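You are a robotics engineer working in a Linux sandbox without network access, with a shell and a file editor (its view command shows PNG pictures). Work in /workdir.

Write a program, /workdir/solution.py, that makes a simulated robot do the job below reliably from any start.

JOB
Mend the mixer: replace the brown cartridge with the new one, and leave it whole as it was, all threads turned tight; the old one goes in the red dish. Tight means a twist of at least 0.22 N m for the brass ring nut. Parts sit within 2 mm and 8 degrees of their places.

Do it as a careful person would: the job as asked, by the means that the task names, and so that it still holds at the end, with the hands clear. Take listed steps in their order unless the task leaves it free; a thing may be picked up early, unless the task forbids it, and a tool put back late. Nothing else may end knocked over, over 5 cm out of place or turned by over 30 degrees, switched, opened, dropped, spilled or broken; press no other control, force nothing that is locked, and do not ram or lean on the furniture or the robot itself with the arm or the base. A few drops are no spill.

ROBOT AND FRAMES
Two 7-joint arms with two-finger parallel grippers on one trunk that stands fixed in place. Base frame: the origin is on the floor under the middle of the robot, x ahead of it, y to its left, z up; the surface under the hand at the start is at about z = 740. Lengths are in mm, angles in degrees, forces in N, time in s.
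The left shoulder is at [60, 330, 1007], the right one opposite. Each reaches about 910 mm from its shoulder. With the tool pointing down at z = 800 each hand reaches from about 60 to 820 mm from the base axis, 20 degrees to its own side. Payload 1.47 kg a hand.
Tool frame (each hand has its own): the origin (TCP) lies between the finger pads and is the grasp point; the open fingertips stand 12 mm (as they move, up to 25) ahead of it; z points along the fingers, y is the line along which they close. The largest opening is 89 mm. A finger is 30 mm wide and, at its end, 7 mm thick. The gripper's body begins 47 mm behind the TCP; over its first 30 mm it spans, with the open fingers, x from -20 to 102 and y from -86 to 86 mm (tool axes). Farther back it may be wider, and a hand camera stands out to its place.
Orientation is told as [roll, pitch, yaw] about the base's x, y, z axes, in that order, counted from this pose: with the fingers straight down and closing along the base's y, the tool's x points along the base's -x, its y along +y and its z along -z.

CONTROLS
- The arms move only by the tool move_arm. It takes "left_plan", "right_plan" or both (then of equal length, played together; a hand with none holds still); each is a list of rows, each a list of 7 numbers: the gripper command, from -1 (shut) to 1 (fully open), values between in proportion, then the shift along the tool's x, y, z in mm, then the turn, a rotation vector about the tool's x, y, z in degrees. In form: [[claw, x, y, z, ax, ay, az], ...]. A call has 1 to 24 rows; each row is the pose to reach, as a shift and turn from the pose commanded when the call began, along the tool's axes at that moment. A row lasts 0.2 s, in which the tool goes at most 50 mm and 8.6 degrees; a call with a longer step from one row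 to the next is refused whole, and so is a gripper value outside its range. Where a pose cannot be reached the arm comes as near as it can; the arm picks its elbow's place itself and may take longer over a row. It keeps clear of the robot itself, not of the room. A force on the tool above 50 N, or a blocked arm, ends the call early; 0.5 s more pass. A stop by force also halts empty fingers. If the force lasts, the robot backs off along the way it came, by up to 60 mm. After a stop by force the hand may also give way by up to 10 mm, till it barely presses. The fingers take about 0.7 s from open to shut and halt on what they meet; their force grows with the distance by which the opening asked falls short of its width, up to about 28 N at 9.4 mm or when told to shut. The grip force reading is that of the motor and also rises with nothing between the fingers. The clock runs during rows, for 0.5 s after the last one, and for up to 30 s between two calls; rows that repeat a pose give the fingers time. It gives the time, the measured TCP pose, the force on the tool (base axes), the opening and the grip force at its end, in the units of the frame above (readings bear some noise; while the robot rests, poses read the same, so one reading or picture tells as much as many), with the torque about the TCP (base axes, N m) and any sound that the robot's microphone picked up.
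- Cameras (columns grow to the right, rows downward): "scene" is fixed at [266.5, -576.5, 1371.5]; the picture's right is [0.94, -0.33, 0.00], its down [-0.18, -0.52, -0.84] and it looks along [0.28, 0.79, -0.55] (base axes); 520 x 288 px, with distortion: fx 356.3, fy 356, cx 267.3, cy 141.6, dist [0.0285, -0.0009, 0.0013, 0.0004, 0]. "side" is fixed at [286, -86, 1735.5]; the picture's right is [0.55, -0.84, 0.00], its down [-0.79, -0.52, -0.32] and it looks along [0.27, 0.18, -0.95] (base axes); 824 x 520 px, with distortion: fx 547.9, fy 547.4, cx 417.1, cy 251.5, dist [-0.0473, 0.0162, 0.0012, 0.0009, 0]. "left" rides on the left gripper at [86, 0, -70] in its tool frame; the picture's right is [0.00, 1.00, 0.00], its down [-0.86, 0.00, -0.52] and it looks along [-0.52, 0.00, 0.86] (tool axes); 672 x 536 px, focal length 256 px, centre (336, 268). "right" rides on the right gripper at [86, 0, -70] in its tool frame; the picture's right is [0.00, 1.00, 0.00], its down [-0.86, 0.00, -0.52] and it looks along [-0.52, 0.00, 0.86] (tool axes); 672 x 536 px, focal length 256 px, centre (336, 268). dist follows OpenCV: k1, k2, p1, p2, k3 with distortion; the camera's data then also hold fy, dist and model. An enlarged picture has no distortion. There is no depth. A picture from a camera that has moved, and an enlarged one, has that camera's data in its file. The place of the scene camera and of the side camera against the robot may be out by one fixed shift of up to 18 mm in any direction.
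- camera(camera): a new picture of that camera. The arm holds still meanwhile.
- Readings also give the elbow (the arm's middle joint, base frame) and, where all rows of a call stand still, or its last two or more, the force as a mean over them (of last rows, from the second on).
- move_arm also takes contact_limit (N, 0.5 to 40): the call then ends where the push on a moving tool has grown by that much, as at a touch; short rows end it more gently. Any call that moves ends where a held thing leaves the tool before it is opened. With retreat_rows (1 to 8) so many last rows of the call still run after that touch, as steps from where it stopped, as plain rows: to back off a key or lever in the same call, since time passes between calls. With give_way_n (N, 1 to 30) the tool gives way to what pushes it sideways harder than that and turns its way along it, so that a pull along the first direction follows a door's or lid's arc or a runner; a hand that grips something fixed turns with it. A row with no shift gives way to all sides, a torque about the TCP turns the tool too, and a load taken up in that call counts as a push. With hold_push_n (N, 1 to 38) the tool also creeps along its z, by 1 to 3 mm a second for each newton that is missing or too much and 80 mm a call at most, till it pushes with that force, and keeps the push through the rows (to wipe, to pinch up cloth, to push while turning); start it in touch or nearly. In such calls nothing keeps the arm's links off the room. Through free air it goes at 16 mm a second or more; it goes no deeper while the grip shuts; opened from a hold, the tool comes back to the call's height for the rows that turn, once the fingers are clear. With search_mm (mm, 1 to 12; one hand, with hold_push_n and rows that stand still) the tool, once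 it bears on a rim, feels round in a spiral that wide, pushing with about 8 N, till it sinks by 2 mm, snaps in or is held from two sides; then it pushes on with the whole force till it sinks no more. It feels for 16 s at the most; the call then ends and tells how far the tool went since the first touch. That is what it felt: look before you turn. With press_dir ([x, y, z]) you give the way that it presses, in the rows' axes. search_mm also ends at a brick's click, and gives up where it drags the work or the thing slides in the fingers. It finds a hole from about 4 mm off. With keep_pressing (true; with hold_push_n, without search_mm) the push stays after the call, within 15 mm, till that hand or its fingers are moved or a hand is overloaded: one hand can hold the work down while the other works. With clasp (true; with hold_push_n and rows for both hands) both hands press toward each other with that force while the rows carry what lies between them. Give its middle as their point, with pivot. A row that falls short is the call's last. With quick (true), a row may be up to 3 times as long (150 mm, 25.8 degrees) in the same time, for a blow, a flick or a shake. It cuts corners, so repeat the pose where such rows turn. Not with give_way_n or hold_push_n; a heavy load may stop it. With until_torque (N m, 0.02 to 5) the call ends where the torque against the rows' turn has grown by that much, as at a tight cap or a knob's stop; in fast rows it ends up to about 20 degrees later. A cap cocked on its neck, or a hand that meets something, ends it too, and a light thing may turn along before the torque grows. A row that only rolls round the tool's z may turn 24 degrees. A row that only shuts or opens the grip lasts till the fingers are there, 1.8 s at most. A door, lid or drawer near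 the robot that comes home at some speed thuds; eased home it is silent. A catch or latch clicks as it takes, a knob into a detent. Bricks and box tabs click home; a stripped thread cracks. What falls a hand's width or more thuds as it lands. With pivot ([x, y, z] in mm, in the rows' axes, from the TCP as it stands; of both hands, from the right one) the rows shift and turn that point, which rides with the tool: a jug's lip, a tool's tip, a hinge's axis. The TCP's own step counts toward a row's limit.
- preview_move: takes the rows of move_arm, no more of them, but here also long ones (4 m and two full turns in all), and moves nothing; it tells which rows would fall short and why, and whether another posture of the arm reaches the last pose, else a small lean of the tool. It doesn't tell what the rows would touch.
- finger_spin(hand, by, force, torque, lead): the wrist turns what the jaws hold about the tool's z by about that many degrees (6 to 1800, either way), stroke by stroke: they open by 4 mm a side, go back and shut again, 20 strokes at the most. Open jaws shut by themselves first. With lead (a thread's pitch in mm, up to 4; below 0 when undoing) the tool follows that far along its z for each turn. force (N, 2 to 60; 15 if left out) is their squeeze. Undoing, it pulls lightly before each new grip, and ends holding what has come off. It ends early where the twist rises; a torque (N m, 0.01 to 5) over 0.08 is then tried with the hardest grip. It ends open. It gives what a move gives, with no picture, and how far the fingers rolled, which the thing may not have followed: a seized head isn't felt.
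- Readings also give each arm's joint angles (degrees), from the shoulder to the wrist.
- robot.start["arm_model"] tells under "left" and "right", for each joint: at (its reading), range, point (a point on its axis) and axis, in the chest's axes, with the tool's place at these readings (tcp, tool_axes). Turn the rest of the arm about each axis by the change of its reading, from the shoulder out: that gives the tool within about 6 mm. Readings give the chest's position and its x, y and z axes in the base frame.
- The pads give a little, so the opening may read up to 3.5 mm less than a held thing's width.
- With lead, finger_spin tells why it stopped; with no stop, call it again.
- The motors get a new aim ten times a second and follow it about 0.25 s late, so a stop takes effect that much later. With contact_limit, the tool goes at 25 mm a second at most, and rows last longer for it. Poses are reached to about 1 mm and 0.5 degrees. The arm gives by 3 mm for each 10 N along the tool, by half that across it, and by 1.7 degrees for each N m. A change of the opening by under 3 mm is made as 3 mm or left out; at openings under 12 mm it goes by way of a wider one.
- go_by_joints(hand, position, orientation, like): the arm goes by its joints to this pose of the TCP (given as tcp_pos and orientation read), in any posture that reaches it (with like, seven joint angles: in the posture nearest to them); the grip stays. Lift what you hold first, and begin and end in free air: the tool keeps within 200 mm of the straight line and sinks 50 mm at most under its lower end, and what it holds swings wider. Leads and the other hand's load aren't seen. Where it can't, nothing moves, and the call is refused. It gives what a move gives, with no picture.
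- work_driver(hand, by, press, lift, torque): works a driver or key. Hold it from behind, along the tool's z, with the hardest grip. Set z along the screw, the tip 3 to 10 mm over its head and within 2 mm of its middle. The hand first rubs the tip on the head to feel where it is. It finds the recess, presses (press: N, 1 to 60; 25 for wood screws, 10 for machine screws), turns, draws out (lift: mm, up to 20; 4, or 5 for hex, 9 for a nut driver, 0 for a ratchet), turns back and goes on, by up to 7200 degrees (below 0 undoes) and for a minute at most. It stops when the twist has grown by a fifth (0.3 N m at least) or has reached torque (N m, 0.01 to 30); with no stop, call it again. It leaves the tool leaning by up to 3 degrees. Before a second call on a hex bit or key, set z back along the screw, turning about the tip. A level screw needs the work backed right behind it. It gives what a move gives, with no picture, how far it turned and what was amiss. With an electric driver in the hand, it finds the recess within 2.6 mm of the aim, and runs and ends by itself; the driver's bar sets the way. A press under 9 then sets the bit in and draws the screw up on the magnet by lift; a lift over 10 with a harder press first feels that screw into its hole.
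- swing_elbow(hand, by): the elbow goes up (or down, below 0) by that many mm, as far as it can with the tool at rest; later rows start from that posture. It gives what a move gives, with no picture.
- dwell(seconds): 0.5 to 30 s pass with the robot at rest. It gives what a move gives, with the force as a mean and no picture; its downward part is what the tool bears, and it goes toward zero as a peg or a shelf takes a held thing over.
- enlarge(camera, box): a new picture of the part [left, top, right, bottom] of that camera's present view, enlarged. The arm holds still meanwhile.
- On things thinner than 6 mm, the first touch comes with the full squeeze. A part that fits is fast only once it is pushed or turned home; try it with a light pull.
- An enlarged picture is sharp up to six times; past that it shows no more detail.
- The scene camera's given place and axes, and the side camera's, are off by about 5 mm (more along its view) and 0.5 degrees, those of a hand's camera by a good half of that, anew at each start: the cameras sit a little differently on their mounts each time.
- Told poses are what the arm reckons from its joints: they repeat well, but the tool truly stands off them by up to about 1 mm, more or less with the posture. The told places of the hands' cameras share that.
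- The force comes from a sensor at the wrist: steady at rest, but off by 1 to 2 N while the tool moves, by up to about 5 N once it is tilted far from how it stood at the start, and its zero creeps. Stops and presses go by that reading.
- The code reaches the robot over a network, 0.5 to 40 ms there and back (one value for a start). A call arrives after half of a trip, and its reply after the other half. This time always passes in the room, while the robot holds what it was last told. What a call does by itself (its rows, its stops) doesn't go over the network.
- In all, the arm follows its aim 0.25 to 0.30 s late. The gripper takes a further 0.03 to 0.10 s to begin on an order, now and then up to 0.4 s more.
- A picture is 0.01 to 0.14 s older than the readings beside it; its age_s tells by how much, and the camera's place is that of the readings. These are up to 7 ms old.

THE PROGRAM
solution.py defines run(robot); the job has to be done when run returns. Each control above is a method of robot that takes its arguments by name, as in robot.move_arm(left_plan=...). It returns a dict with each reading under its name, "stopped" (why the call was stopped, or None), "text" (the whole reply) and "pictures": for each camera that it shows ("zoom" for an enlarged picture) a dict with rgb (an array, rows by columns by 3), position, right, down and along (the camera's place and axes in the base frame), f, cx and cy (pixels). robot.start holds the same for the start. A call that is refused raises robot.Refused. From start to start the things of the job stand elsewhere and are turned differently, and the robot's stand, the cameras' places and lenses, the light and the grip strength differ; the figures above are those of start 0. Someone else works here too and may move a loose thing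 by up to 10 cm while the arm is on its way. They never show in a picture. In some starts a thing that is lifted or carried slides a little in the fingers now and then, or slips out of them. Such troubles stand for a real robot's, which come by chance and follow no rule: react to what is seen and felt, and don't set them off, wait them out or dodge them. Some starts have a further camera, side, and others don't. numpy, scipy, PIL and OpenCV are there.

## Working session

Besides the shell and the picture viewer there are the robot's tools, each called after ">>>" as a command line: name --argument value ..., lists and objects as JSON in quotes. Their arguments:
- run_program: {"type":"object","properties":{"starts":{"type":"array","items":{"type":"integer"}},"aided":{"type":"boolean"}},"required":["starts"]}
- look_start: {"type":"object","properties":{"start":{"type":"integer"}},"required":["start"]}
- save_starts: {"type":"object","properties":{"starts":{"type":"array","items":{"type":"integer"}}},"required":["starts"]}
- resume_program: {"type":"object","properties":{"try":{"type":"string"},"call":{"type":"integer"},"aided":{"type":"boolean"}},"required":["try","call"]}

Start 0 reads:
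t: 0.0
left_tcp_pos: [412.6, 209.9, 1080.4]
left_orientation: [0.0, 0.0, 0.0]
left_ft_force: [0.0, 0.0, 0.0]
left_ft_torque: [0.0, 0.0, 0.0]
left_width: 88.9
left_grip_force: 0.1
left_joint angles: [30.9, -20.9, -9.9, 118.8, -3.5, 81.8, -157.8]
left_elbow: [16.1, 367.1, 1299.1]
right_tcp_pos: [366.1, -139.4, 1118.3]
right_orientation: [0.1, 0.1, -0.1]
right_ft_force: [0.0, 0.0, 0.0]
right_ft_torque: [0.0, 0.0, 0.0]
right_width: 88.9
right_grip_force: 0.0
right_joint angles: [61.5, -24.1, -22.5, 113.4, -8.9, 89.0, -139.0]
right_elbow: [40.9, -405.9, 1294.0]
chest position: [0.1, 0.1, 1006.9]
chest axes: [[1.0, -0.0002, 0.0], [0.0002, 1.0, 0.0], [0.0, 0.0, 1.0]]
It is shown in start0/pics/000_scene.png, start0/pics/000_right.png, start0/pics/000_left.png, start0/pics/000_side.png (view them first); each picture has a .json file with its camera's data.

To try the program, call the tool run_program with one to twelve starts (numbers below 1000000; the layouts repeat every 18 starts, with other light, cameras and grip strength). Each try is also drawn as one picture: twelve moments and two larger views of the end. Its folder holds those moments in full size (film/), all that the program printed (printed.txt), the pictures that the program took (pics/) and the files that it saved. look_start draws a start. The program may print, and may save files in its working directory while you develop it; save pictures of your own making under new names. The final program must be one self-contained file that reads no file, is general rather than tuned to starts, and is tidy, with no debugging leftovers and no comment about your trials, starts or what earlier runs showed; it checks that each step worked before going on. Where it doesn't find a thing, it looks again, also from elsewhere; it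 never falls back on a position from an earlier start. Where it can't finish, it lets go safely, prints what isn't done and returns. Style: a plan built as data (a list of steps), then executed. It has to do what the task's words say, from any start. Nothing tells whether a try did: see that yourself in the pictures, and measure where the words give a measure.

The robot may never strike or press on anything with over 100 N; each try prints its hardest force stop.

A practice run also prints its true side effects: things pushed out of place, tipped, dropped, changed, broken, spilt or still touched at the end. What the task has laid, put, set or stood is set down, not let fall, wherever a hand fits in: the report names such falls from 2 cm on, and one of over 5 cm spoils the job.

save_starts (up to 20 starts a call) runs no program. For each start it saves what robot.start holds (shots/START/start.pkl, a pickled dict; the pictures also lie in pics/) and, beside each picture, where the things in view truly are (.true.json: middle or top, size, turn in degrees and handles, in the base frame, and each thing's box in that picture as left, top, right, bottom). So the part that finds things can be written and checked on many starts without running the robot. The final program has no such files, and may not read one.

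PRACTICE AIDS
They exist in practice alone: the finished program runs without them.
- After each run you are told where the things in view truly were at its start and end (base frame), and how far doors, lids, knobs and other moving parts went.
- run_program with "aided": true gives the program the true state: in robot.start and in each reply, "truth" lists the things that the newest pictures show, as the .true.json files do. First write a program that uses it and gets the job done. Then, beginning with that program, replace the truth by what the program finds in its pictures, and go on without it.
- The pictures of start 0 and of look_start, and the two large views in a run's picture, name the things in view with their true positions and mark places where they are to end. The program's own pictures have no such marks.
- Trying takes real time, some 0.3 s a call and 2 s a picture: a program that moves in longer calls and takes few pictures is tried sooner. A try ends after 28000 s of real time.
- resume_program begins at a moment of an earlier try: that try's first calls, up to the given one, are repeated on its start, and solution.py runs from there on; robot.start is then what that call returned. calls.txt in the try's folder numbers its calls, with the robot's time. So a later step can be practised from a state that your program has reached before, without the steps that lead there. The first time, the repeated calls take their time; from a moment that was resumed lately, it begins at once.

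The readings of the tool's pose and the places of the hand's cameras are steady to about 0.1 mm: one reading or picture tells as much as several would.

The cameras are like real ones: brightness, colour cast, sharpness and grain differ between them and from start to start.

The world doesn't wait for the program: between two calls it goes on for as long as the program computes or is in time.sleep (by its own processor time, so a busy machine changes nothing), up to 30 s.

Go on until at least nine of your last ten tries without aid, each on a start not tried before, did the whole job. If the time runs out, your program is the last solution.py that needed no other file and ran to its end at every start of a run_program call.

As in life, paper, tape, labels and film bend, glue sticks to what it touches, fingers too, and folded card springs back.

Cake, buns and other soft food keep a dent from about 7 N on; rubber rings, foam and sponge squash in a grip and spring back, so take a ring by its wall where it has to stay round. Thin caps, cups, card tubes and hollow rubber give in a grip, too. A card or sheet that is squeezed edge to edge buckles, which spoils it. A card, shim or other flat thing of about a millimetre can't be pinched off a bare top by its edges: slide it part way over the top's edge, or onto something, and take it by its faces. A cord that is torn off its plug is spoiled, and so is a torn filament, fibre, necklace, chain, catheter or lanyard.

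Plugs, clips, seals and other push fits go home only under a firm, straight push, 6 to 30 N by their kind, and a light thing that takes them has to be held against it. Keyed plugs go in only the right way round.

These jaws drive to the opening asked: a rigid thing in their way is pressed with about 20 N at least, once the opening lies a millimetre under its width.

```bash
cd /workdir; ls -laR . | head -50; for f in start0/pics/*.json; do echo $f; cat $f; echo; done; nproc; free -g; python3 -V
```

```text
.:
total 16
drwxr-xr-x  4 agent agent 4096 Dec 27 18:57 .
drwxr-xr-x 22 root  root  4096 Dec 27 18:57 ..
drwxr-xr-x  2 agent agent 4096 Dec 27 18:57 pics
drwxr-xr-x  3 agent agent 4096 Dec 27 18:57 start0

./pics:
total 8
drwxr-xr-x 2 agent agent 4096 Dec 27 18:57 .
drwxr-xr-x 4 agent agent 4096 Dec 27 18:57 ..

./start0:
total 12
drwxr-xr-x 3 agent agent 4096 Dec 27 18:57 .
drwxr-xr-x 4 agent agent 4096 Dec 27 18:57 ..
drwxr-xr-x 2 agent agent 4096 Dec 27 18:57 pics

./start0/pics:
total 1928
drwxr-xr-x 2 agent agent   4096 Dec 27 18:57 .
drwxr-xr-x 3 agent agent   4096 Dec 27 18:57 ..
-rw-r--r-- 1 agent agent    194 Jan  1  1970 000_left.json
-rw-r--r-- 1 agent agent 492547 Jan  1  1970 000_left.png
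-rw-r--r-- 1 agent agent    194 Jan  1  1970 000_right.json
-rw-r--r-- 1 agent agent 581479 Jan  1  1970 000_right.png
-rw-r--r-- 1 agent agent    274 Jan  1  1970 000_scene.json
-rw-r--r-- 1 agent agent 237041 Jan  1  1970 000_scene.png
-rw-r--r-- 1 agent agent    273 Jan  1  1970 000_side.json
-rw-r--r-- 1 agent agent 632360 Jan  1  1970 000_side.png
start0/pics/000_left.json
{"position": [326.8, 208.3, 1150.7], "right": [-0.0008, 1.0, -0.0006], "down": [0.8552, 0.001, 0.5184], "along": [0.5184, -0.0002, -0.8552], "f": 256.5, "cx": 336.0, "cy": 268.0, "age_s": 0.018}
start0/pics/000_right.json
{"position": [280.3, -139.5, 1188.4], "right": [0.0005, 1.0, 0.0019], "down": [0.8559, -0.0015, 0.5172], "along": [0.5172, 0.0013, -0.8559], "f": 256.5, "cx": 336.0, "cy": 268.0, "age_s": 0.044}
start0/pics/000_scene.json
{"position": [266.5, -576.5, 1371.5], "right": [0.9435, -0.3312, 0.0], "down": [-0.182, -0.5184, -0.8356], "along": [0.2768, 0.7884, -0.5494], "f": 356.3, "cx": 267.3, "cy": 141.6, "fy": 356.0, "dist": [0.0285, -0.0009, 0.0013, 0.0004, 0], "model": "radial", "age_s": 0.061}
start0/pics/000_side.json
{"position": [286.0, -86.0, 1735.5], "right": [0.5472, -0.837, 0.0], "down": [-0.7922, -0.5179, -0.3227], "along": [0.2701, 0.1766, -0.9465], "f": 547.9, "cx": 417.1, "cy": 251.5, "fy": 547.4, "dist": [-0.0473, 0.0162, 0.0012, 0.0009, 0], "model": "radial", "age_s": 0.088}
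2
               total        used        free      shared  buff/cache   available
Mem:               3           0           3           0           0           3
Swap:              0           0           0
Python 3.13.15
```

View /workdir/start0/pics/000_scene.png

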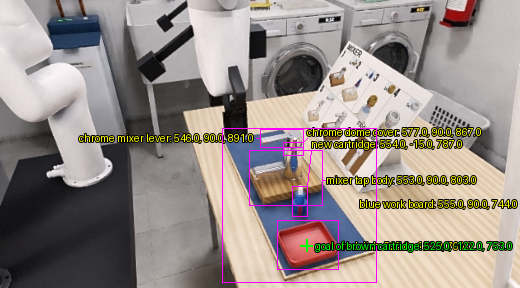

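View /workdir/start0/pics/000_right.png

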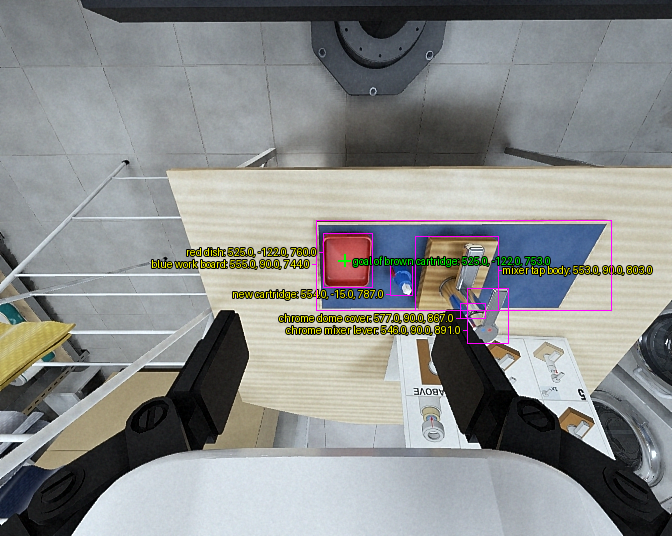

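View /workdir/start0/pics/000_left.png

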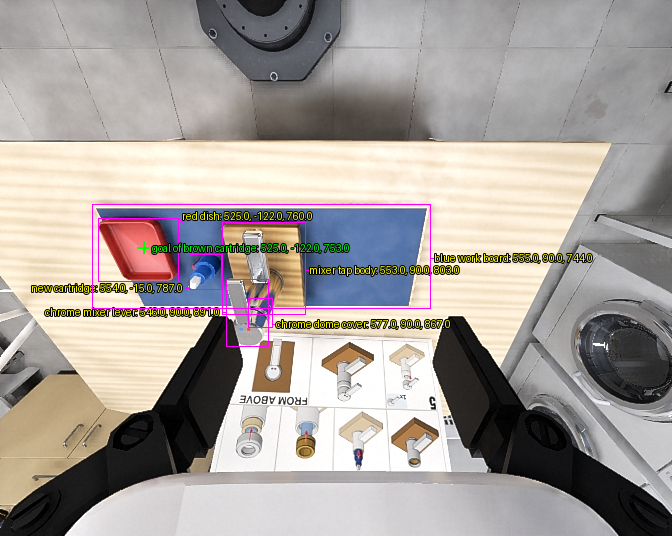

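View /workdir/start0/pics/000_side.png

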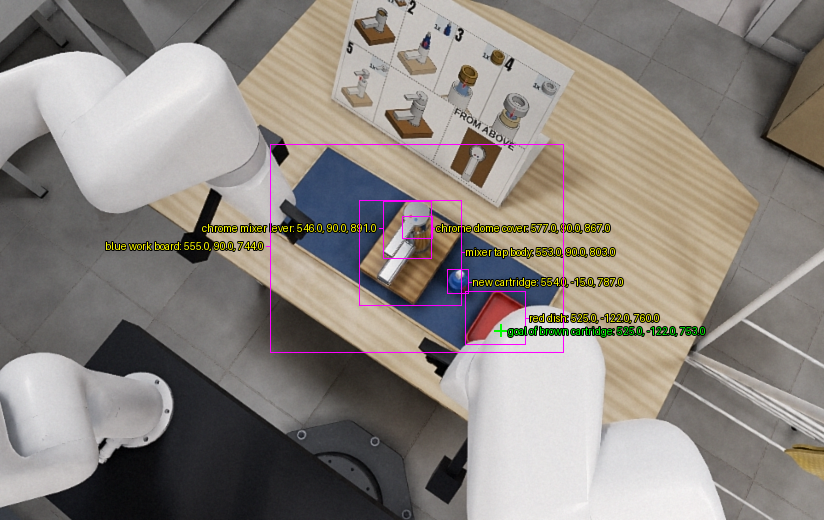

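>>> save_starts --starts '[0,1,2,3,4,5,6,7,8,9,10,11,12,13,14,15,16,17]'

```text
shots/0: start.pkl, pics/000_scene.true.json, pics/000_right.true.json, pics/000_left.true.json, pics/000_side.true.json
shots/1: start.pkl, pics/000_scene.true.json, pics/000_right.true.json, pics/000_left.true.json, pics/000_side.true.json
shots/2: start.pkl, pics/000_scene.true.json, pics/000_right.true.json, pics/000_left.true.json, pics/000_side.true.json
shots/3: start.pkl, pics/000_scene.true.json, pics/000_right.true.json, pics/000_left.true.json, pics/000_side.true.json
shots/4: start.pkl, pics/000_scene.true.json, pics/000_right.true.json, pics/000_left.true.json, pics/000_side.true.json
shots/5: start.pkl, pics/000_scene.true.json, pics/000_right.true.json, pics/000_left.true.json, pics/000_side.true.json
shots/6: start.pkl, pics/000_scene.true.json, pics/000_right.true.json, pics/000_left.true.json, pics/000_side.true.json
shots/7: start.pkl, pics/000_scene.true.json, pics/000_right.true.json, pics/000_left.true.json, pics/000_side.true.json
shots/8: start.pkl, pics/000_scene.true.json, pics/000_right.true.json, pics/000_left.true.json, pics/000_side.true.json
shots/9: start.pkl, pics/000_scene.true.json, pics/000_right.true.json, pics/000_left.true.json, pics/000_side.true.json
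shots/10: start.pkl, pics/000_scene.true.json, pics/000_right.true.json, pics/000_left.true.json, pics/000_side.true.json
shots/11: start.pkl, pics/000_scene.true.json, pics/000_right.true.json, pics/000_left.true.json, pics/000_side.true.json
shots/12: start.pkl, pics/000_scene.true.json, pics/000_right.true.json, pics/000_left.true.json, pics/000_side.true.json
shots/13: start.pkl, pics/000_scene.true.json, pics/000_right.true.json, pics/000_left.true.json, pics/000_side.true.json
shots/14: start.pkl, pics/000_scene.true.json, pics/000_right.true.json, pics/000_left.true.json, pics/000_side.true.json
shots/15: start.pkl, pics/000_scene.true.json, pics/000_right.true.json, pics/000_left.true.json, pics/000_side.true.json
shots/16: start.pkl, pics/000_scene.true.json, pics/000_right.true.json, pics/000_left.true.json, pics/000_side.true.json
shots/17: start.pkl, pics/000_scene.true.json, pics/000_right.true.json, pics/000_left.true.json, pics/000_side.true.json
```

```bash
cd /workdir; ls shots/0 shots/0/pics; cat shots/0/pics/000_left.true.json; echo; python3 -c "
import pickle
s=pickle.load(open('shots/0/start.pkl','rb'))
for k,v in s.items():
    if k=='pictures':
        for c,p in v.items(): print(c,{a:(b if a!='rgb' else b.shape) for a,b in p.items()})
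    else: print(k,repr(v))
"; pip list 2>/dev/null
```

```text
shots/0:
pics
start.pkl

shots/0/pics:
000_left.json
000_left.png
000_left.true.json
000_right.json
000_right.png
000_right.true.json
000_scene.json
000_scene.png
000_scene.true.json
000_side.json
000_side.png
000_side.true.json
{"time_s": 0.0, "things": [{"name": "new cartridge", "centre": [554.0, -15.0, 787.0], "size": [35.0, 37.0, 76.0], "yaw": -21.0, "tilt": 0, "foot_top_z": [749.0, 825.0], "box": [189, 254, 221, 289]}, {"name": "chrome dome cover", "centre": [577.0, 90.0, 867.0], "size": [47.0, 47.0, 20.0], "yaw": -90.0, "tilt": 0, "foot_top_z": [857.0, 877.0], "box": [248, 298, 272, 327]}, {"name": "chrome mixer lever", "centre": [546.0, 90.0, 891.0], "size": [45.0, 108.0, 26.0], "yaw": -90.0, "tilt": 0, "foot_top_z": [878.0, 904.0], "box": [226, 279, 268, 346]}, {"name": "red dish", "top": [525.0, -122.0, 753.0], "size": [82.0, 102.0], "yaw": -90.0}, {"name": "mixer tap body", "centre": [553.0, 90.0, 803.0], "size": [120.0, 168.0, 108.0], "yaw": -90.0, "tilt": 0, "foot_top_z": [749.0, 857.0], "box": [222, 222, 305, 314]}, {"name": "blue work board", "centre": [555.0, 90.0, 744.0], "size": [540.0, 210.0, 9.0], "yaw": -90.0, "tilt": 0, "foot_top_z": [740.0, 749.0], "box": [92, 204, 430, 308]}, {"name": "red dish", "centre": [525.0, -122.0, 760.0], "size": [90.0, 110.0, 22.0], "yaw": -90.0, "tilt": 0, "foot_top_z": [749.0, 771.0], "box": [98, 218, 178, 281]}]}
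stopped None
text 't: 0.0\nleft_tcp_pos: [412.6, 209.9, 1080.4]\nleft_orientation: [0.0, 0.0, 0.0]\nleft_ft_force: [0.0, 0.0, 0.0]\nleft_ft_torque: [0.0, 0.0, 0.0]\nleft_width: 88.9\nleft_grip_force: 0.1\nleft_joint angles: [30.9, -20.9, -9.9, 118.8, -3.5, 81.8, -157.8]\nleft_elbow: [16.1, 367.1, 1299.1]\nright_tcp_pos: [366.1, -139.4, 1118.3]\nright_orientation: [0.1, 0.1, -0.1]\nright_ft_force: [0.0, 0.0, 0.0]\nright_ft_torque: [0.0, 0.0, 0.0]\nright_width: 88.9\nright_grip_force: 0.0\nright_joint angles: [61.5, -24.1, -22.5, 113.4, -8.9, 89.0, -139.0]\nright_elbow: [40.9, -405.9, 1294.0]\nchest position: [0.1, 0.1, 1006.9]\nchest axes: [[1.0, -0.0002, 0.0], [0.0002, 1.0, 0.0], [0.0, 0.0, 1.0]]'
t 0.0
left_tcp_pos [412.6, 209.9, 1080.4]
left_orientation [0.0, 0.0, 0.0]
left_ft_force [0.0, 0.0, 0.0]
left_ft_torque [0.0, 0.0, 0.0]
left_width 88.9
left_grip_force 0.1
left_joint angles [30.9, -20.9, -9.9, 118.8, -3.5, 81.8, -157.8]
left_elbow [16.1, 367.1, 1299.1]
right_tcp_pos [366.1, -139.4, 1118.3]
right_orientation [0.1, 0.1, -0.1]
right_ft_force [0.0, 0.0, 0.0]
right_ft_torque [0.0, 0.0, 0.0]
right_width 88.9
right_grip_force 0.0
right_joint angles [61.5, -24.1, -22.5, 113.4, -8.9, 89.0, -139.0]
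right_elbow [40.9, -405.9, 1294.0]
chest position [0.1, 0.1, 1006.9]
chest axes [[1.0, -0.0002, 0.0], [0.0002, 1.0, 0.0], [0.0, 0.0, 1.0]]
scene {'position': array([ 266.5, -576.5, 1371.5]), 'right': array([ 0.9435, -0.3312,  0.    ]), 'down': array([-0.182 , -0.5184, -0.8356]), 'along': array([ 0.2768,  0.7884, -0.5494]), 'f': 356.3, 'cx': 267.3, 'cy': 141.6, 'fy': 356.0, 'dist': array([ 0.0285, -0.0009,  0.0013,  0.0004,  0.    ]), 'model': 'radial', 'age_s': 0.061, 'rgb': (288, 520, 3)}
right {'position': array([ 280.3, -139.5, 1188.4]), 'right': array([5.0e-04, 1.0e+00, 1.9e-03]), 'down': array([ 0.8559, -0.0015,  0.5172]), 'along': array([ 0.5172,  0.0013, -0.8559]), 'f': 256.5, 'cx': 336.0, 'cy': 268.0, 'age_s': 0.044, 'rgb': (536, 672, 3)}
left {'position': array([ 326.8,  208.3, 1150.7]), 'right': array([-8.e-04,  1.e+00, -6.e-04]), 'down': array([0.8552, 0.001 , 0.5184]), 'along': array([ 5.184e-01, -2.000e-04, -8.552e-01]), 'f': 256.5, 'cx': 336.0, 'cy': 268.0, 'age_s': 0.018, 'rgb': (536, 672, 3)}
side {'position': array([ 286. ,  -86. , 1735.5]), 'right': array([ 0.5472, -0.837 ,  0.    ]), 'down': array([-0.7922, -0.5179, -0.3227]), 'along': array([ 0.2701,  0.1766, -0.9465]), 'f': 547.9, 'cx': 417.1, 'cy': 251.5, 'fy': 547.4, 'dist': array([-0.0473,  0.0162,  0.0012,  0.0009,  0.    ]), 'model': 'radial', 'age_s': 0.088, 'rgb': (520, 824, 3)}
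arm_model {'left': {'at': [30.93, -20.92, -9.88, 118.82, -3.5, 81.81, -157.78], 'range': [[-175.0, 175.0], [-116.0, 118.0], [-175.0, 175.0], [-3.0, 181.0], [-175.0, 175.0], [-95.0, 178.0], [-175.0, 175.0]], 'point': [[60.0, 330.0, 0.0], [60.0, 330.0, 0.0], [-29.7, 383.8, 273.7], [16.3, 366.7, 292.2], [342.2, 238.9, 320.1], [342.2, 238.9, 320.1], [412.6, 210.1, 223.1]], 'axis': [[0.0, 0.0, -1.0], [0.514, 0.8578, 0.0], [0.3063, -0.1835, -0.9341], [0.369, 0.9274, -0.0612], [-0.9165, 0.374, 0.142], [0.3778, 0.9259, -0.0008], [0.0, 0.0008, 1.0]], 'slides': [False, False, False, False, False, False, False], 'tcp': [412.6, 209.9, 73.3], 'tool_axes': [[-1.0, -0.0005, 0.0], [-0.0005, 1.0, -0.0008], [0.0, -0.0008, -1.0]]}, 'right': {'at': [61.48, -24.12, -22.45, 113.44, -8.87, 89.05, -138.98], 'range': [[-175.0, 175.0], [-116.0, 118.0], [-175.0, 175.0], [-3.0, 181.0], [-175.0, 175.0], [-95.0, 178.0], [-175.0, 175.0]], 'point': [[60.0, -330.0, 0.0], [60.0, -330.0, 0.0], [2.8, -435.2, 267.4], [41.6, -405.9, 287.2], [309.1, -189.7, 358.1], [309.1, -189.7, 358.1], [366.3, -139.7, 261.1]], 'axis': [[0.0, 0.0, 1.0], [-0.8786, 0.4775, 0.0], [-0.1952, -0.3591, 0.9127], [-0.6456, 0.7476, 0.1561], [0.7551, 0.6555, -0.0165], [-0.6555, 0.7552, 0.002], [-0.0012, 0.0016, -1.0]], 'slides': [False, False, False, False, False, False, False], 'tcp': [366.2, -139.5, 111.3], 'tool_axes': [[-1.0, 0.001, 0.0012], [0.001, 1.0, 0.0016], [-0.0012, 0.0016, -1.0]]}}
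```

```bash
cd /workdir; python3 -c "
import pickle,json,glob
for i in range(18):
    s=pickle.load(open(f'shots/{i}/start.pkl','rb'))
    print('---',i,list(s['pictures']),s['left_tcp_pos'],s['right_tcp_pos'],s['left_orientation'],s['chest position'],s['pictures']['scene']['position'])
    T={}
    for f in glob.glob(f'shots/{i}/pics/*.true.json'):
        d=json.load(open(f))
        for t in (d if isinstance(d,list) else d['things']):
            T.setdefault(t['name'],t)
    for n in sorted(T): print('   ',{k:v for k,v in T[n].items() if k!='box'})
"
```

```text
--- 0 ['scene', 'right', 'left', 'side'] [412.6, 209.9, 1080.4] [366.1, -139.4, 1118.3] [0.0, 0.0, 0.0] [0.1, 0.1, 1006.9] [ 266.5 -576.5 1371.5]
    {'name': 'blue work board', 'centre': [555.0, 90.0, 744.0], 'size': [540.0, 210.0, 9.0], 'yaw': -90.0, 'tilt': 0, 'foot_top_z': [740.0, 749.0]}
    {'name': 'chrome dome cover', 'centre': [577.0, 90.0, 867.0], 'size': [47.0, 47.0, 20.0], 'yaw': -90.0, 'tilt': 0, 'foot_top_z': [857.0, 877.0]}
    {'name': 'chrome mixer lever', 'centre': [546.0, 90.0, 891.0], 'size': [45.0, 108.0, 26.0], 'yaw': -90.0, 'tilt': 0, 'foot_top_z': [878.0, 904.0]}
    {'name': 'mixer tap body', 'centre': [553.0, 90.0, 803.0], 'size': [120.0, 168.0, 108.0], 'yaw': -90.0, 'tilt': 0, 'foot_top_z': [749.0, 857.0]}
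    {'name': 'new cartridge', 'centre': [554.0, -15.0, 787.0], 'size': [35.0, 37.0, 76.0], 'yaw': -21.0, 'tilt': 0, 'foot_top_z': [749.0, 825.0]}
    {'name': 'red dish', 'top': [525.0, -122.0, 753.0], 'size': [82.0, 102.0], 'yaw': -90.0}
--- 1 ['scene', 'right', 'left', 'side'] [370.0, 127.7, 1123.1] [362.7, -148.1, 1117.4] [0.0, 0.0, 0.0] [-0.1, 0.1, 1007.0] [  444.1 -1005.8  1602.7]
    {'name': 'chrome dome cover', 'centre': [677.0, 40.0, 867.0], 'size': [47.0, 47.0, 20.0], 'yaw': -90.0, 'tilt': 0, 'foot_top_z': [857.0, 877.0]}
    {'name': 'chrome mixer lever', 'centre': [646.0, 40.0, 891.0], 'size': [45.0, 108.0, 26.0], 'yaw': -90.0, 'tilt': 0, 'foot_top_z': [878.0, 904.0]}
    {'name': 'new cartridge', 'centre': [746.0, -116.0, 787.0], 'size': [35.0, 37.0, 76.0], 'yaw': 120.0, 'tilt': 0, 'foot_top_z': [749.0, 825.0]}
    {'name': 'red dish', 'top': [625.0, -172.0, 753.0], 'size': [82.0, 102.0], 'yaw': -90.0}
--- 2 ['scene', 'right', 'left', 'side'] [343.9, 187.0, 1132.4] [378.7, -99.8, 1133.9] [0.0, 0.0, 0.0] [-0.1, 0.2, 1007.0] [ 281.7 -642.4 1853. ]
    {'name': 'chrome dome cover', 'centre': [577.0, 90.0, 867.0], 'size': [47.0, 47.0, 20.0], 'yaw': -90.0, 'tilt': 0, 'foot_top_z': [857.0, 877.0]}
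    {'name': 'chrome mixer lever', 'centre': [546.0, 90.0, 891.0], 'size': [45.0, 108.0, 26.0], 'yaw': -90.0, 'tilt': 0, 'foot_top_z': [878.0, 904.0]}
    {'name': 'mixer tap body', 'centre': [553.0, 90.0, 803.0], 'size': [120.0, 168.0, 108.0], 'yaw': -90.0, 'tilt': 0, 'foot_top_z': [749.0, 857.0]}
    {'name': 'new cartridge', 'centre': [639.0, -74.0, 787.0], 'size': [35.0, 37.0, 76.0], 'yaw': 47.0, 'tilt': 0, 'foot_top_z': [749.0, 825.0]}
    {'name': 'red dish', 'top': [525.0, -122.0, 753.0], 'size': [82.0, 102.0], 'yaw': -90.0}
--- 3 ['scene', 'right', 'left', 'side'] [377.1, 104.8, 1084.2] [326.5, -216.4, 1155.4] [0.0, 0.0, 0.0] [-0.0, -0.0, 1007.0] [ 279.9 -990.6 1525.7]
    {'name': 'blue work board', 'centre': [555.0, -10.0, 744.0], 'size': [540.0, 210.0, 9.0], 'yaw': -90.0, 'tilt': 0, 'foot_top_z': [740.0, 749.0]}
    {'name': 'chrome dome cover', 'centre': [577.0, -10.0, 867.0], 'size': [47.0, 47.0, 20.0], 'yaw': -90.0, 'tilt': 0, 'foot_top_z': [857.0, 877.0]}
    {'name': 'chrome mixer lever', 'centre': [546.0, -10.0, 891.0], 'size': [45.0, 108.0, 26.0], 'yaw': -90.0, 'tilt': 0, 'foot_top_z': [878.0, 904.0]}
    {'name': 'mixer tap body', 'centre': [553.0, -10.0, 803.0], 'size': [120.0, 168.0, 108.0], 'yaw': -90.0, 'tilt': 0, 'foot_top_z': [749.0, 857.0]}
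    {'name': 'new cartridge', 'centre': [649.0, -108.0, 787.0], 'size': [35.0, 37.0, 76.0], 'yaw': -125.0, 'tilt': 0, 'foot_top_z': [749.0, 825.0]}
    {'name': 'red dish', 'top': [632.0, -226.0, 753.0], 'size': [82.0, 102.0], 'yaw': 13.0}
--- 4 ['scene', 'right', 'left', 'side'] [377.2, 267.0, 1133.2] [374.3, -116.5, 1147.9] [0.1, -0.1, -0.2] [-0.0, -0.0, 1007.1] [ 459.5 -382.7 1617.5]
    {'name': 'chrome dome cover', 'centre': [677.0, 140.0, 867.0], 'size': [47.0, 47.0, 20.0], 'yaw': -90.0, 'tilt': 0, 'foot_top_z': [857.0, 877.0]}
    {'name': 'chrome mixer lever', 'centre': [646.0, 140.0, 891.0], 'size': [45.0, 108.0, 26.0], 'yaw': -90.0, 'tilt': 0, 'foot_top_z': [878.0, 904.0]}
    {'name': 'new cartridge', 'centre': [822.0, 1.0, 757.0], 'size': [35.0, 37.0, 76.0], 'yaw': 89.0, 'tilt': 90, 'foot_top_z': [731.0, 782.0]}
    {'name': 'red dish', 'top': [714.0, -78.0, 753.0], 'size': [82.0, 102.0], 'yaw': 81.0}
--- 5 ['scene', 'right', 'left', 'side'] [350.7, 174.7, 1120.2] [419.1, -196.1, 1073.4] [-0.1, 0.0, 0.0] [0.1, 0.2, 1007.0] [ 446.2 -618.4 1470.5]
    {'name': 'blue work board', 'centre': [505.0, 40.0, 744.0], 'size': [540.0, 210.0, 9.0], 'yaw': -90.0, 'tilt': 0, 'foot_top_z': [740.0, 749.0]}
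    {'name': 'chrome dome cover', 'centre': [527.0, 40.0, 867.0], 'size': [47.0, 47.0, 20.0], 'yaw': -90.0, 'tilt': 0, 'foot_top_z': [857.0, 877.0]}
    {'name': 'chrome mixer lever', 'centre': [496.0, 40.0, 891.0], 'size': [45.0, 108.0, 26.0], 'yaw': -90.0, 'tilt': 0, 'foot_top_z': [878.0, 904.0]}
    {'name': 'mixer tap body', 'centre': [503.0, 40.0, 803.0], 'size': [120.0, 168.0, 108.0], 'yaw': -90.0, 'tilt': 0, 'foot_top_z': [749.0, 857.0]}
    {'name': 'new cartridge', 'centre': [568.0, -109.0, 787.0], 'size': [35.0, 37.0, 76.0], 'yaw': 139.0, 'tilt': 0, 'foot_top_z': [749.0, 825.0]}
    {'name': 'red dish', 'top': [475.0, -172.0, 753.0], 'size': [82.0, 102.0], 'yaw': -90.0}
--- 6 ['scene', 'right', 'left', 'side'] [402.3, 229.8, 1095.7] [365.4, -140.4, 1113.0] [-0.1, -0.1, 0.1] [0.2, 0.1, 1006.9] [ 512.1  727.3 1344.4]
    {'name': 'blue work board', 'centre': [655.0, 140.0, 744.0], 'size': [540.0, 210.0, 9.0], 'yaw': -90.0, 'tilt': 0, 'foot_top_z': [740.0, 749.0]}
    {'name': 'chrome dome cover', 'centre': [677.0, 140.0, 867.0], 'size': [47.0, 47.0, 20.0], 'yaw': -90.0, 'tilt': 0, 'foot_top_z': [857.0, 877.0]}
    {'name': 'chrome mixer lever', 'centre': [646.0, 140.0, 891.0], 'size': [45.0, 108.0, 26.0], 'yaw': -90.0, 'tilt': 0, 'foot_top_z': [878.0, 904.0]}
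    {'name': 'mixer tap body', 'centre': [653.0, 140.0, 803.0], 'size': [120.0, 168.0, 108.0], 'yaw': -90.0, 'tilt': 0, 'foot_top_z': [749.0, 857.0]}
    {'name': 'new cartridge', 'centre': [721.0, -41.0, 787.0], 'size': [35.0, 37.0, 76.0], 'yaw': 4.0, 'tilt': 0, 'foot_top_z': [749.0, 825.0]}
    {'name': 'red dish', 'top': [625.0, -72.0, 753.0], 'size': [82.0, 102.0], 'yaw': -90.0}
--- 7 ['scene', 'right', 'left', 'side'] [363.6, 285.7, 1143.7] [389.5, -39.9, 1083.7] [0.1, -0.1, -0.1] [0.1, 0.0, 1007.0] [ 339.  -838.4 1549. ]
    {'name': 'blue work board', 'centre': [505.0, 190.0, 744.0], 'size': [540.0, 210.0, 9.0], 'yaw': -90.0, 'tilt': 0, 'foot_top_z': [740.0, 749.0]}
    {'name': 'chrome dome cover', 'centre': [527.0, 190.0, 867.0], 'size': [47.0, 47.0, 20.0], 'yaw': -90.0, 'tilt': 0, 'foot_top_z': [857.0, 877.0]}
    {'name': 'chrome mixer lever', 'centre': [496.0, 190.0, 891.0], 'size': [45.0, 108.0, 26.0], 'yaw': -90.0, 'tilt': 0, 'foot_top_z': [878.0, 904.0]}
    {'name': 'mixer tap body', 'centre': [503.0, 190.0, 803.0], 'size': [120.0, 168.0, 108.0], 'yaw': -90.0, 'tilt': 0, 'foot_top_z': [749.0, 857.0]}
    {'name': 'new cartridge', 'centre': [505.0, 85.0, 787.0], 'size': [35.0, 37.0, 76.0], 'yaw': -156.0, 'tilt': 0, 'foot_top_z': [749.0, 825.0]}
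    {'name': 'red dish', 'top': [475.0, -22.0, 753.0], 'size': [82.0, 102.0], 'yaw': -90.0}
--- 8 ['scene', 'right', 'left', 'side'] [370.6, 277.4, 1072.4] [390.7, -26.5, 1061.5] [0.0, 0.0, 0.0] [0.1, -0.1, 1007.0] [ 375.8 -490.1 1457.3]
    {'name': 'blue work board', 'centre': [505.0, 190.0, 744.0], 'size': [540.0, 210.0, 9.0], 'yaw': -90.0, 'tilt': 0, 'foot_top_z': [740.0, 749.0]}
    {'name': 'chrome dome cover', 'centre': [527.0, 190.0, 867.0], 'size': [47.0, 47.0, 20.0], 'yaw': -90.0, 'tilt': 0, 'foot_top_z': [857.0, 877.0]}
    {'name': 'chrome mixer lever', 'centre': [496.0, 190.0, 891.0], 'size': [45.0, 108.0, 26.0], 'yaw': -90.0, 'tilt': 0, 'foot_top_z': [878.0, 904.0]}
    {'name': 'mixer tap body', 'centre': [503.0, 190.0, 803.0], 'size': [120.0, 168.0, 108.0], 'yaw': -90.0, 'tilt': 0, 'foot_top_z': [749.0, 857.0]}
    {'name': 'new cartridge', 'centre': [681.0, -17.0, 757.0], 'size': [35.0, 37.0, 76.0], 'yaw': 95.0, 'tilt': 90, 'foot_top_z': [731.0, 782.0]}
    {'name': 'red dish', 'top': [475.0, -22.0, 753.0], 'size': [82.0, 102.0], 'yaw': -90.0}
--- 9 ['scene', 'right', 'left', 'side'] [417.0, 201.4, 1063.2] [443.3, -207.3, 1118.8] [0.0, 0.0, 0.0] [0.1, -0.1, 1006.9] [ 455.8 -575.3 1456.5]
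    {'name': 'blue work board', 'centre': [605.0, 90.0, 744.0], 'size': [540.0, 210.0, 9.0], 'yaw': -90.0, 'tilt': 0, 'foot_top_z': [740.0, 749.0]}
    {'name': 'chrome dome cover', 'centre': [627.0, 90.0, 867.0], 'size': [47.0, 47.0, 20.0], 'yaw': -90.0, 'tilt': 0, 'foot_top_z': [857.0, 877.0]}
    {'name': 'chrome mixer lever', 'centre': [596.0, 90.0, 891.0], 'size': [45.0, 108.0, 26.0], 'yaw': -90.0, 'tilt': 0, 'foot_top_z': [878.0, 904.0]}
    {'name': 'mixer tap body', 'centre': [603.0, 90.0, 803.0], 'size': [120.0, 168.0, 108.0], 'yaw': -90.0, 'tilt': 0, 'foot_top_z': [749.0, 857.0]}
    {'name': 'new cartridge', 'centre': [702.0, -61.0, 787.0], 'size': [35.0, 37.0, 76.0], 'yaw': -143.0, 'tilt': 0, 'foot_top_z': [749.0, 825.0]}
    {'name': 'red dish', 'top': [575.0, -122.0, 753.0], 'size': [82.0, 102.0], 'yaw': -90.0}
--- 10 ['scene', 'right', 'left', 'side'] [385.4, 255.7, 1079.2] [388.4, -52.4, 1087.9] [0.0, -0.1, 0.0] [-0.2, 0.1, 1007.2] [ 343.5 1120.6 1615. ]
    {'name': 'blue work board', 'centre': [605.0, 190.0, 744.0], 'size': [540.0, 210.0, 9.0], 'yaw': -90.0, 'tilt': 0, 'foot_top_z': [740.0, 749.0]}
    {'name': 'chrome dome cover', 'centre': [627.0, 190.0, 867.0], 'size': [47.0, 47.0, 20.0], 'yaw': -90.0, 'tilt': 0, 'foot_top_z': [857.0, 877.0]}
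    {'name': 'chrome mixer lever', 'centre': [596.0, 190.0, 891.0], 'size': [45.0, 108.0, 26.0], 'yaw': -90.0, 'tilt': 0, 'foot_top_z': [878.0, 904.0]}
    {'name': 'mixer tap body', 'centre': [603.0, 190.0, 803.0], 'size': [120.0, 168.0, 108.0], 'yaw': -90.0, 'tilt': 0, 'foot_top_z': [749.0, 857.0]}
    {'name': 'new cartridge', 'centre': [703.0, 29.0, 787.0], 'size': [35.0, 37.0, 76.0], 'yaw': -141.0, 'tilt': 0, 'foot_top_z': [749.0, 825.0]}
    {'name': 'red dish', 'top': [575.0, -22.0, 753.0], 'size': [82.0, 102.0], 'yaw': -90.0}
--- 11 ['scene', 'right', 'left', 'side'] [366.5, 139.5, 1139.7] [347.7, -179.8, 1131.6] [-0.1, -0.1, 0.0] [0.1, -0.1, 1007.0] [ 381.5 -586.7 1446.8]
    {'name': 'chrome dome cover', 'centre': [627.0, 40.0, 867.0], 'size': [47.0, 47.0, 20.0], 'yaw': -90.0, 'tilt': 0, 'foot_top_z': [857.0, 877.0]}
    {'name': 'chrome mixer lever', 'centre': [596.0, 40.0, 891.0], 'size': [45.0, 108.0, 26.0], 'yaw': -90.0, 'tilt': 0, 'foot_top_z': [878.0, 904.0]}
    {'name': 'mixer tap body', 'centre': [603.0, 40.0, 803.0], 'size': [120.0, 168.0, 108.0], 'yaw': -90.0, 'tilt': 0, 'foot_top_z': [749.0, 857.0]}
    {'name': 'new cartridge', 'centre': [688.0, -154.0, 787.0], 'size': [35.0, 37.0, 76.0], 'yaw': -112.0, 'tilt': 0, 'foot_top_z': [749.0, 825.0]}
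    {'name': 'red dish', 'top': [575.0, -172.0, 753.0], 'size': [82.0, 102.0], 'yaw': -90.0}
--- 12 ['scene', 'right', 'left', 'side'] [449.4, 110.8, 1054.8] [337.8, -197.9, 1160.9] [0.0, 0.0, 0.0] [0.0, 0.1, 1006.9] [ 179.8 -669.5 1353. ]
    {'name': 'blue work board', 'centre': [605.0, -10.0, 744.0], 'size': [540.0, 210.0, 9.0], 'yaw': -90.0, 'tilt': 0, 'foot_top_z': [740.0, 749.0]}
    {'name': 'chrome dome cover', 'centre': [627.0, -10.0, 867.0], 'size': [47.0, 47.0, 20.0], 'yaw': -90.0, 'tilt': 0, 'foot_top_z': [857.0, 877.0]}
    {'name': 'chrome mixer lever', 'centre': [596.0, -10.0, 891.0], 'size': [45.0, 108.0, 26.0], 'yaw': -90.0, 'tilt': 0, 'foot_top_z': [878.0, 904.0]}
    {'name': 'mixer tap body', 'centre': [603.0, -10.0, 803.0], 'size': [120.0, 168.0, 108.0], 'yaw': -90.0, 'tilt': 0, 'foot_top_z': [749.0, 857.0]}
    {'name': 'new cartridge', 'centre': [690.0, -114.0, 787.0], 'size': [35.0, 37.0, 76.0], 'yaw': -99.0, 'tilt': 0, 'foot_top_z': [749.0, 825.0]}
    {'name': 'red dish', 'top': [575.0, -222.0, 753.0], 'size': [82.0, 102.0], 'yaw': -90.0}
--- 13 ['scene', 'right', 'left', 'side'] [408.1, 217.7, 1118.9] [380.5, -93.4, 1090.7] [0.0, 0.0, -0.1] [-0.0, -0.0, 1007.0] [ 112.6 -838.4 1507.4]
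    {'name': 'blue work board', 'centre': [605.0, 90.0, 744.0], 'size': [540.0, 210.0, 9.0], 'yaw': -90.0, 'tilt': 0, 'foot_top_z': [740.0, 749.0]}
    {'name': 'chrome dome cover', 'centre': [627.0, 90.0, 867.0], 'size': [47.0, 47.0, 20.0], 'yaw': -90.0, 'tilt': 0, 'foot_top_z': [857.0, 877.0]}
    {'name': 'chrome mixer lever', 'centre': [596.0, 90.0, 891.0], 'size': [45.0, 108.0, 26.0], 'yaw': -90.0, 'tilt': 0, 'foot_top_z': [878.0, 904.0]}
    {'name': 'mixer tap body', 'centre': [603.0, 90.0, 803.0], 'size': [120.0, 168.0, 108.0], 'yaw': -90.0, 'tilt': 0, 'foot_top_z': [749.0, 857.0]}
    {'name': 'new cartridge', 'centre': [696.0, -62.0, 787.0], 'size': [35.0, 37.0, 76.0], 'yaw': -100.0, 'tilt': 0, 'foot_top_z': [749.0, 825.0]}
    {'name': 'red dish', 'top': [575.0, -122.0, 753.0], 'size': [82.0, 102.0], 'yaw': -90.0}
--- 14 ['scene', 'right', 'left', 'side'] [433.1, 163.1, 1058.8] [359.1, -156.4, 1142.0] [0.0, 0.0, 0.0] [-0.0, -0.0, 1007.1] [ 506.6  669.9 1406.7]
    {'name': 'blue work board', 'centre': [605.0, 90.0, 744.0], 'size': [540.0, 210.0, 9.0], 'yaw': -90.0, 'tilt': 0, 'foot_top_z': [740.0, 749.0]}
    {'name': 'chrome dome cover', 'centre': [627.0, 90.0, 867.0], 'size': [47.0, 47.0, 20.0], 'yaw': -90.0, 'tilt': 0, 'foot_top_z': [857.0, 877.0]}
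    {'name': 'chrome mixer lever', 'centre': [596.0, 90.0, 891.0], 'size': [45.0, 108.0, 26.0], 'yaw': -90.0, 'tilt': 0, 'foot_top_z': [878.0, 904.0]}
    {'name': 'mixer tap body', 'centre': [603.0, 90.0, 803.0], 'size': [120.0, 168.0, 108.0], 'yaw': -90.0, 'tilt': 0, 'foot_top_z': [749.0, 857.0]}
    {'name': 'new cartridge', 'centre': [755.0, -84.0, 778.0], 'size': [35.0, 37.0, 76.0], 'yaw': 111.0, 'tilt': 0, 'foot_top_z': [740.0, 816.0]}
    {'name': 'red dish', 'top': [575.0, -122.0, 753.0], 'size': [82.0, 102.0], 'yaw': -90.0}
--- 15 ['scene', 'right', 'left', 'side'] [401.0, 231.1, 1065.6] [384.2, -74.4, 1094.0] [0.0, 0.0, 0.0] [0.2, -0.1, 1006.9] [ 419.3 -338.6 1599.3]
    {'name': 'blue work board', 'centre': [655.0, 140.0, 744.0], 'size': [540.0, 210.0, 9.0], 'yaw': -90.0, 'tilt': 0, 'foot_top_z': [740.0, 749.0]}
    {'name': 'chrome dome cover', 'centre': [677.0, 140.0, 867.0], 'size': [47.0, 47.0, 20.0], 'yaw': -90.0, 'tilt': 0, 'foot_top_z': [857.0, 877.0]}
    {'name': 'chrome mixer lever', 'centre': [646.0, 140.0, 891.0], 'size': [45.0, 108.0, 26.0], 'yaw': -90.0, 'tilt': 0, 'foot_top_z': [878.0, 904.0]}
    {'name': 'mixer tap body', 'centre': [653.0, 140.0, 803.0], 'size': [120.0, 168.0, 108.0], 'yaw': -90.0, 'tilt': 0, 'foot_top_z': [749.0, 857.0]}
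    {'name': 'new cartridge', 'centre': [645.0, 21.0, 787.0], 'size': [35.0, 37.0, 76.0], 'yaw': -166.0, 'tilt': 0, 'foot_top_z': [749.0, 825.0]}
    {'name': 'red dish', 'top': [701.0, -72.0, 753.0], 'size': [82.0, 102.0], 'yaw': 103.0}
--- 16 ['scene', 'right', 'left', 'side'] [403.2, 227.1, 1070.8] [387.6, -56.0, 1071.8] [0.0, -0.1, 0.0] [0.0, -0.0, 1007.1] [ 976.3 -512.9 1827.8]
    {'name': 'blue work board', 'centre': [555.0, 140.0, 744.0], 'size': [540.0, 210.0, 9.0], 'yaw': -90.0, 'tilt': 0, 'foot_top_z': [740.0, 749.0]}
    {'name': 'chrome dome cover', 'centre': [577.0, 140.0, 867.0], 'size': [47.0, 47.0, 20.0], 'yaw': -90.0, 'tilt': 0, 'foot_top_z': [857.0, 877.0]}
    {'name': 'chrome mixer lever', 'centre': [546.0, 140.0, 891.0], 'size': [45.0, 108.0, 26.0], 'yaw': -90.0, 'tilt': 0, 'foot_top_z': [878.0, 904.0]}
    {'name': 'mixer tap body', 'centre': [553.0, 140.0, 803.0], 'size': [120.0, 168.0, 108.0], 'yaw': -90.0, 'tilt': 0, 'foot_top_z': [749.0, 857.0]}
    {'name': 'new cartridge', 'centre': [570.0, 21.0, 787.0], 'size': [35.0, 37.0, 76.0], 'yaw': 104.0, 'tilt': 0, 'foot_top_z': [749.0, 825.0]}
    {'name': 'red dish', 'top': [525.0, -72.0, 753.0], 'size': [82.0, 102.0], 'yaw': -90.0}
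--- 17 ['scene', 'right', 'left', 'side'] [347.9, 178.0, 1125.8] [373.6, -116.1, 1141.1] [-0.1, 0.1, 0.0] [-0.1, 0.0, 1007.0] [ 451.6 -410.  1598.9]
    {'name': 'chrome dome cover', 'centre': [677.0, 140.0, 867.0], 'size': [47.0, 47.0, 20.0], 'yaw': -90.0, 'tilt': 0, 'foot_top_z': [857.0, 877.0]}
    {'name': 'chrome mixer lever', 'centre': [646.0, 140.0, 891.0], 'size': [45.0, 108.0, 26.0], 'yaw': -90.0, 'tilt': 0, 'foot_top_z': [878.0, 904.0]}
    {'name': 'new cartridge', 'centre': [806.0, 39.0, 758.0], 'size': [35.0, 37.0, 76.0], 'yaw': -109.0, 'tilt': 90, 'foot_top_z': [737.0, 780.0]}
    {'name': 'red dish', 'top': [625.0, -72.0, 753.0], 'size': [82.0, 102.0], 'yaw': -90.0}
```

```bash
cd /workdir; mkdir -p v; cat > mont.py <<'E'
import sys,cv2,numpy as np
def mont(ims,cols,out,labels=None):
    h=max(i.shape[0] for i in ims);w=max(i.shape[1] for i in ims)
    rows=(len(ims)+cols-1)//cols
    M=np.zeros((rows*h,cols*w,3),np.uint8)
    for k,i in enumerate(ims):
        i=np.ascontiguousarray(i).copy()
        if i.ndim==2: i=cv2.cvtColor(i,cv2.COLOR_GRAY2BGR)
        if labels: cv2.putText(i,str(labels[k]),(4,16),0,0.55,(0,255,255),2)
        r,c=divmod(k,cols);M[r*h:r*h+i.shape[0],c*w:c*w+i.shape[1]]=i
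    cv2.imwrite(out,M)
if __name__=='__main__':
    out,cols,sc=sys.argv[1],int(sys.argv[2]),float(sys.argv[3])
    fs=sys.argv[4:]
    ims=[cv2.resize(cv2.imread(f),None,fx=sc,fy=sc,interpolation=cv2.INTER_AREA if sc<1 else cv2.INTER_CUBIC) for f in fs]
    mont(ims,cols,out,[f.split('/')[-3][-10:]+'/'+f.split('/')[-1][:-4] if f.count('/')>1 else f for f in fs])
E
python3 - <<'E'
import cv2
from mont import mont
for part,rng in enumerate([range(0,9),range(9,18)]):
    ims=[cv2.imread(f'shots/{i}/pics/000_right.png')[130:460,120:672] for i in rng]
    mont(ims,3,f'v/r{part}.png',list(rng))
E
```

```text
(no output)
```

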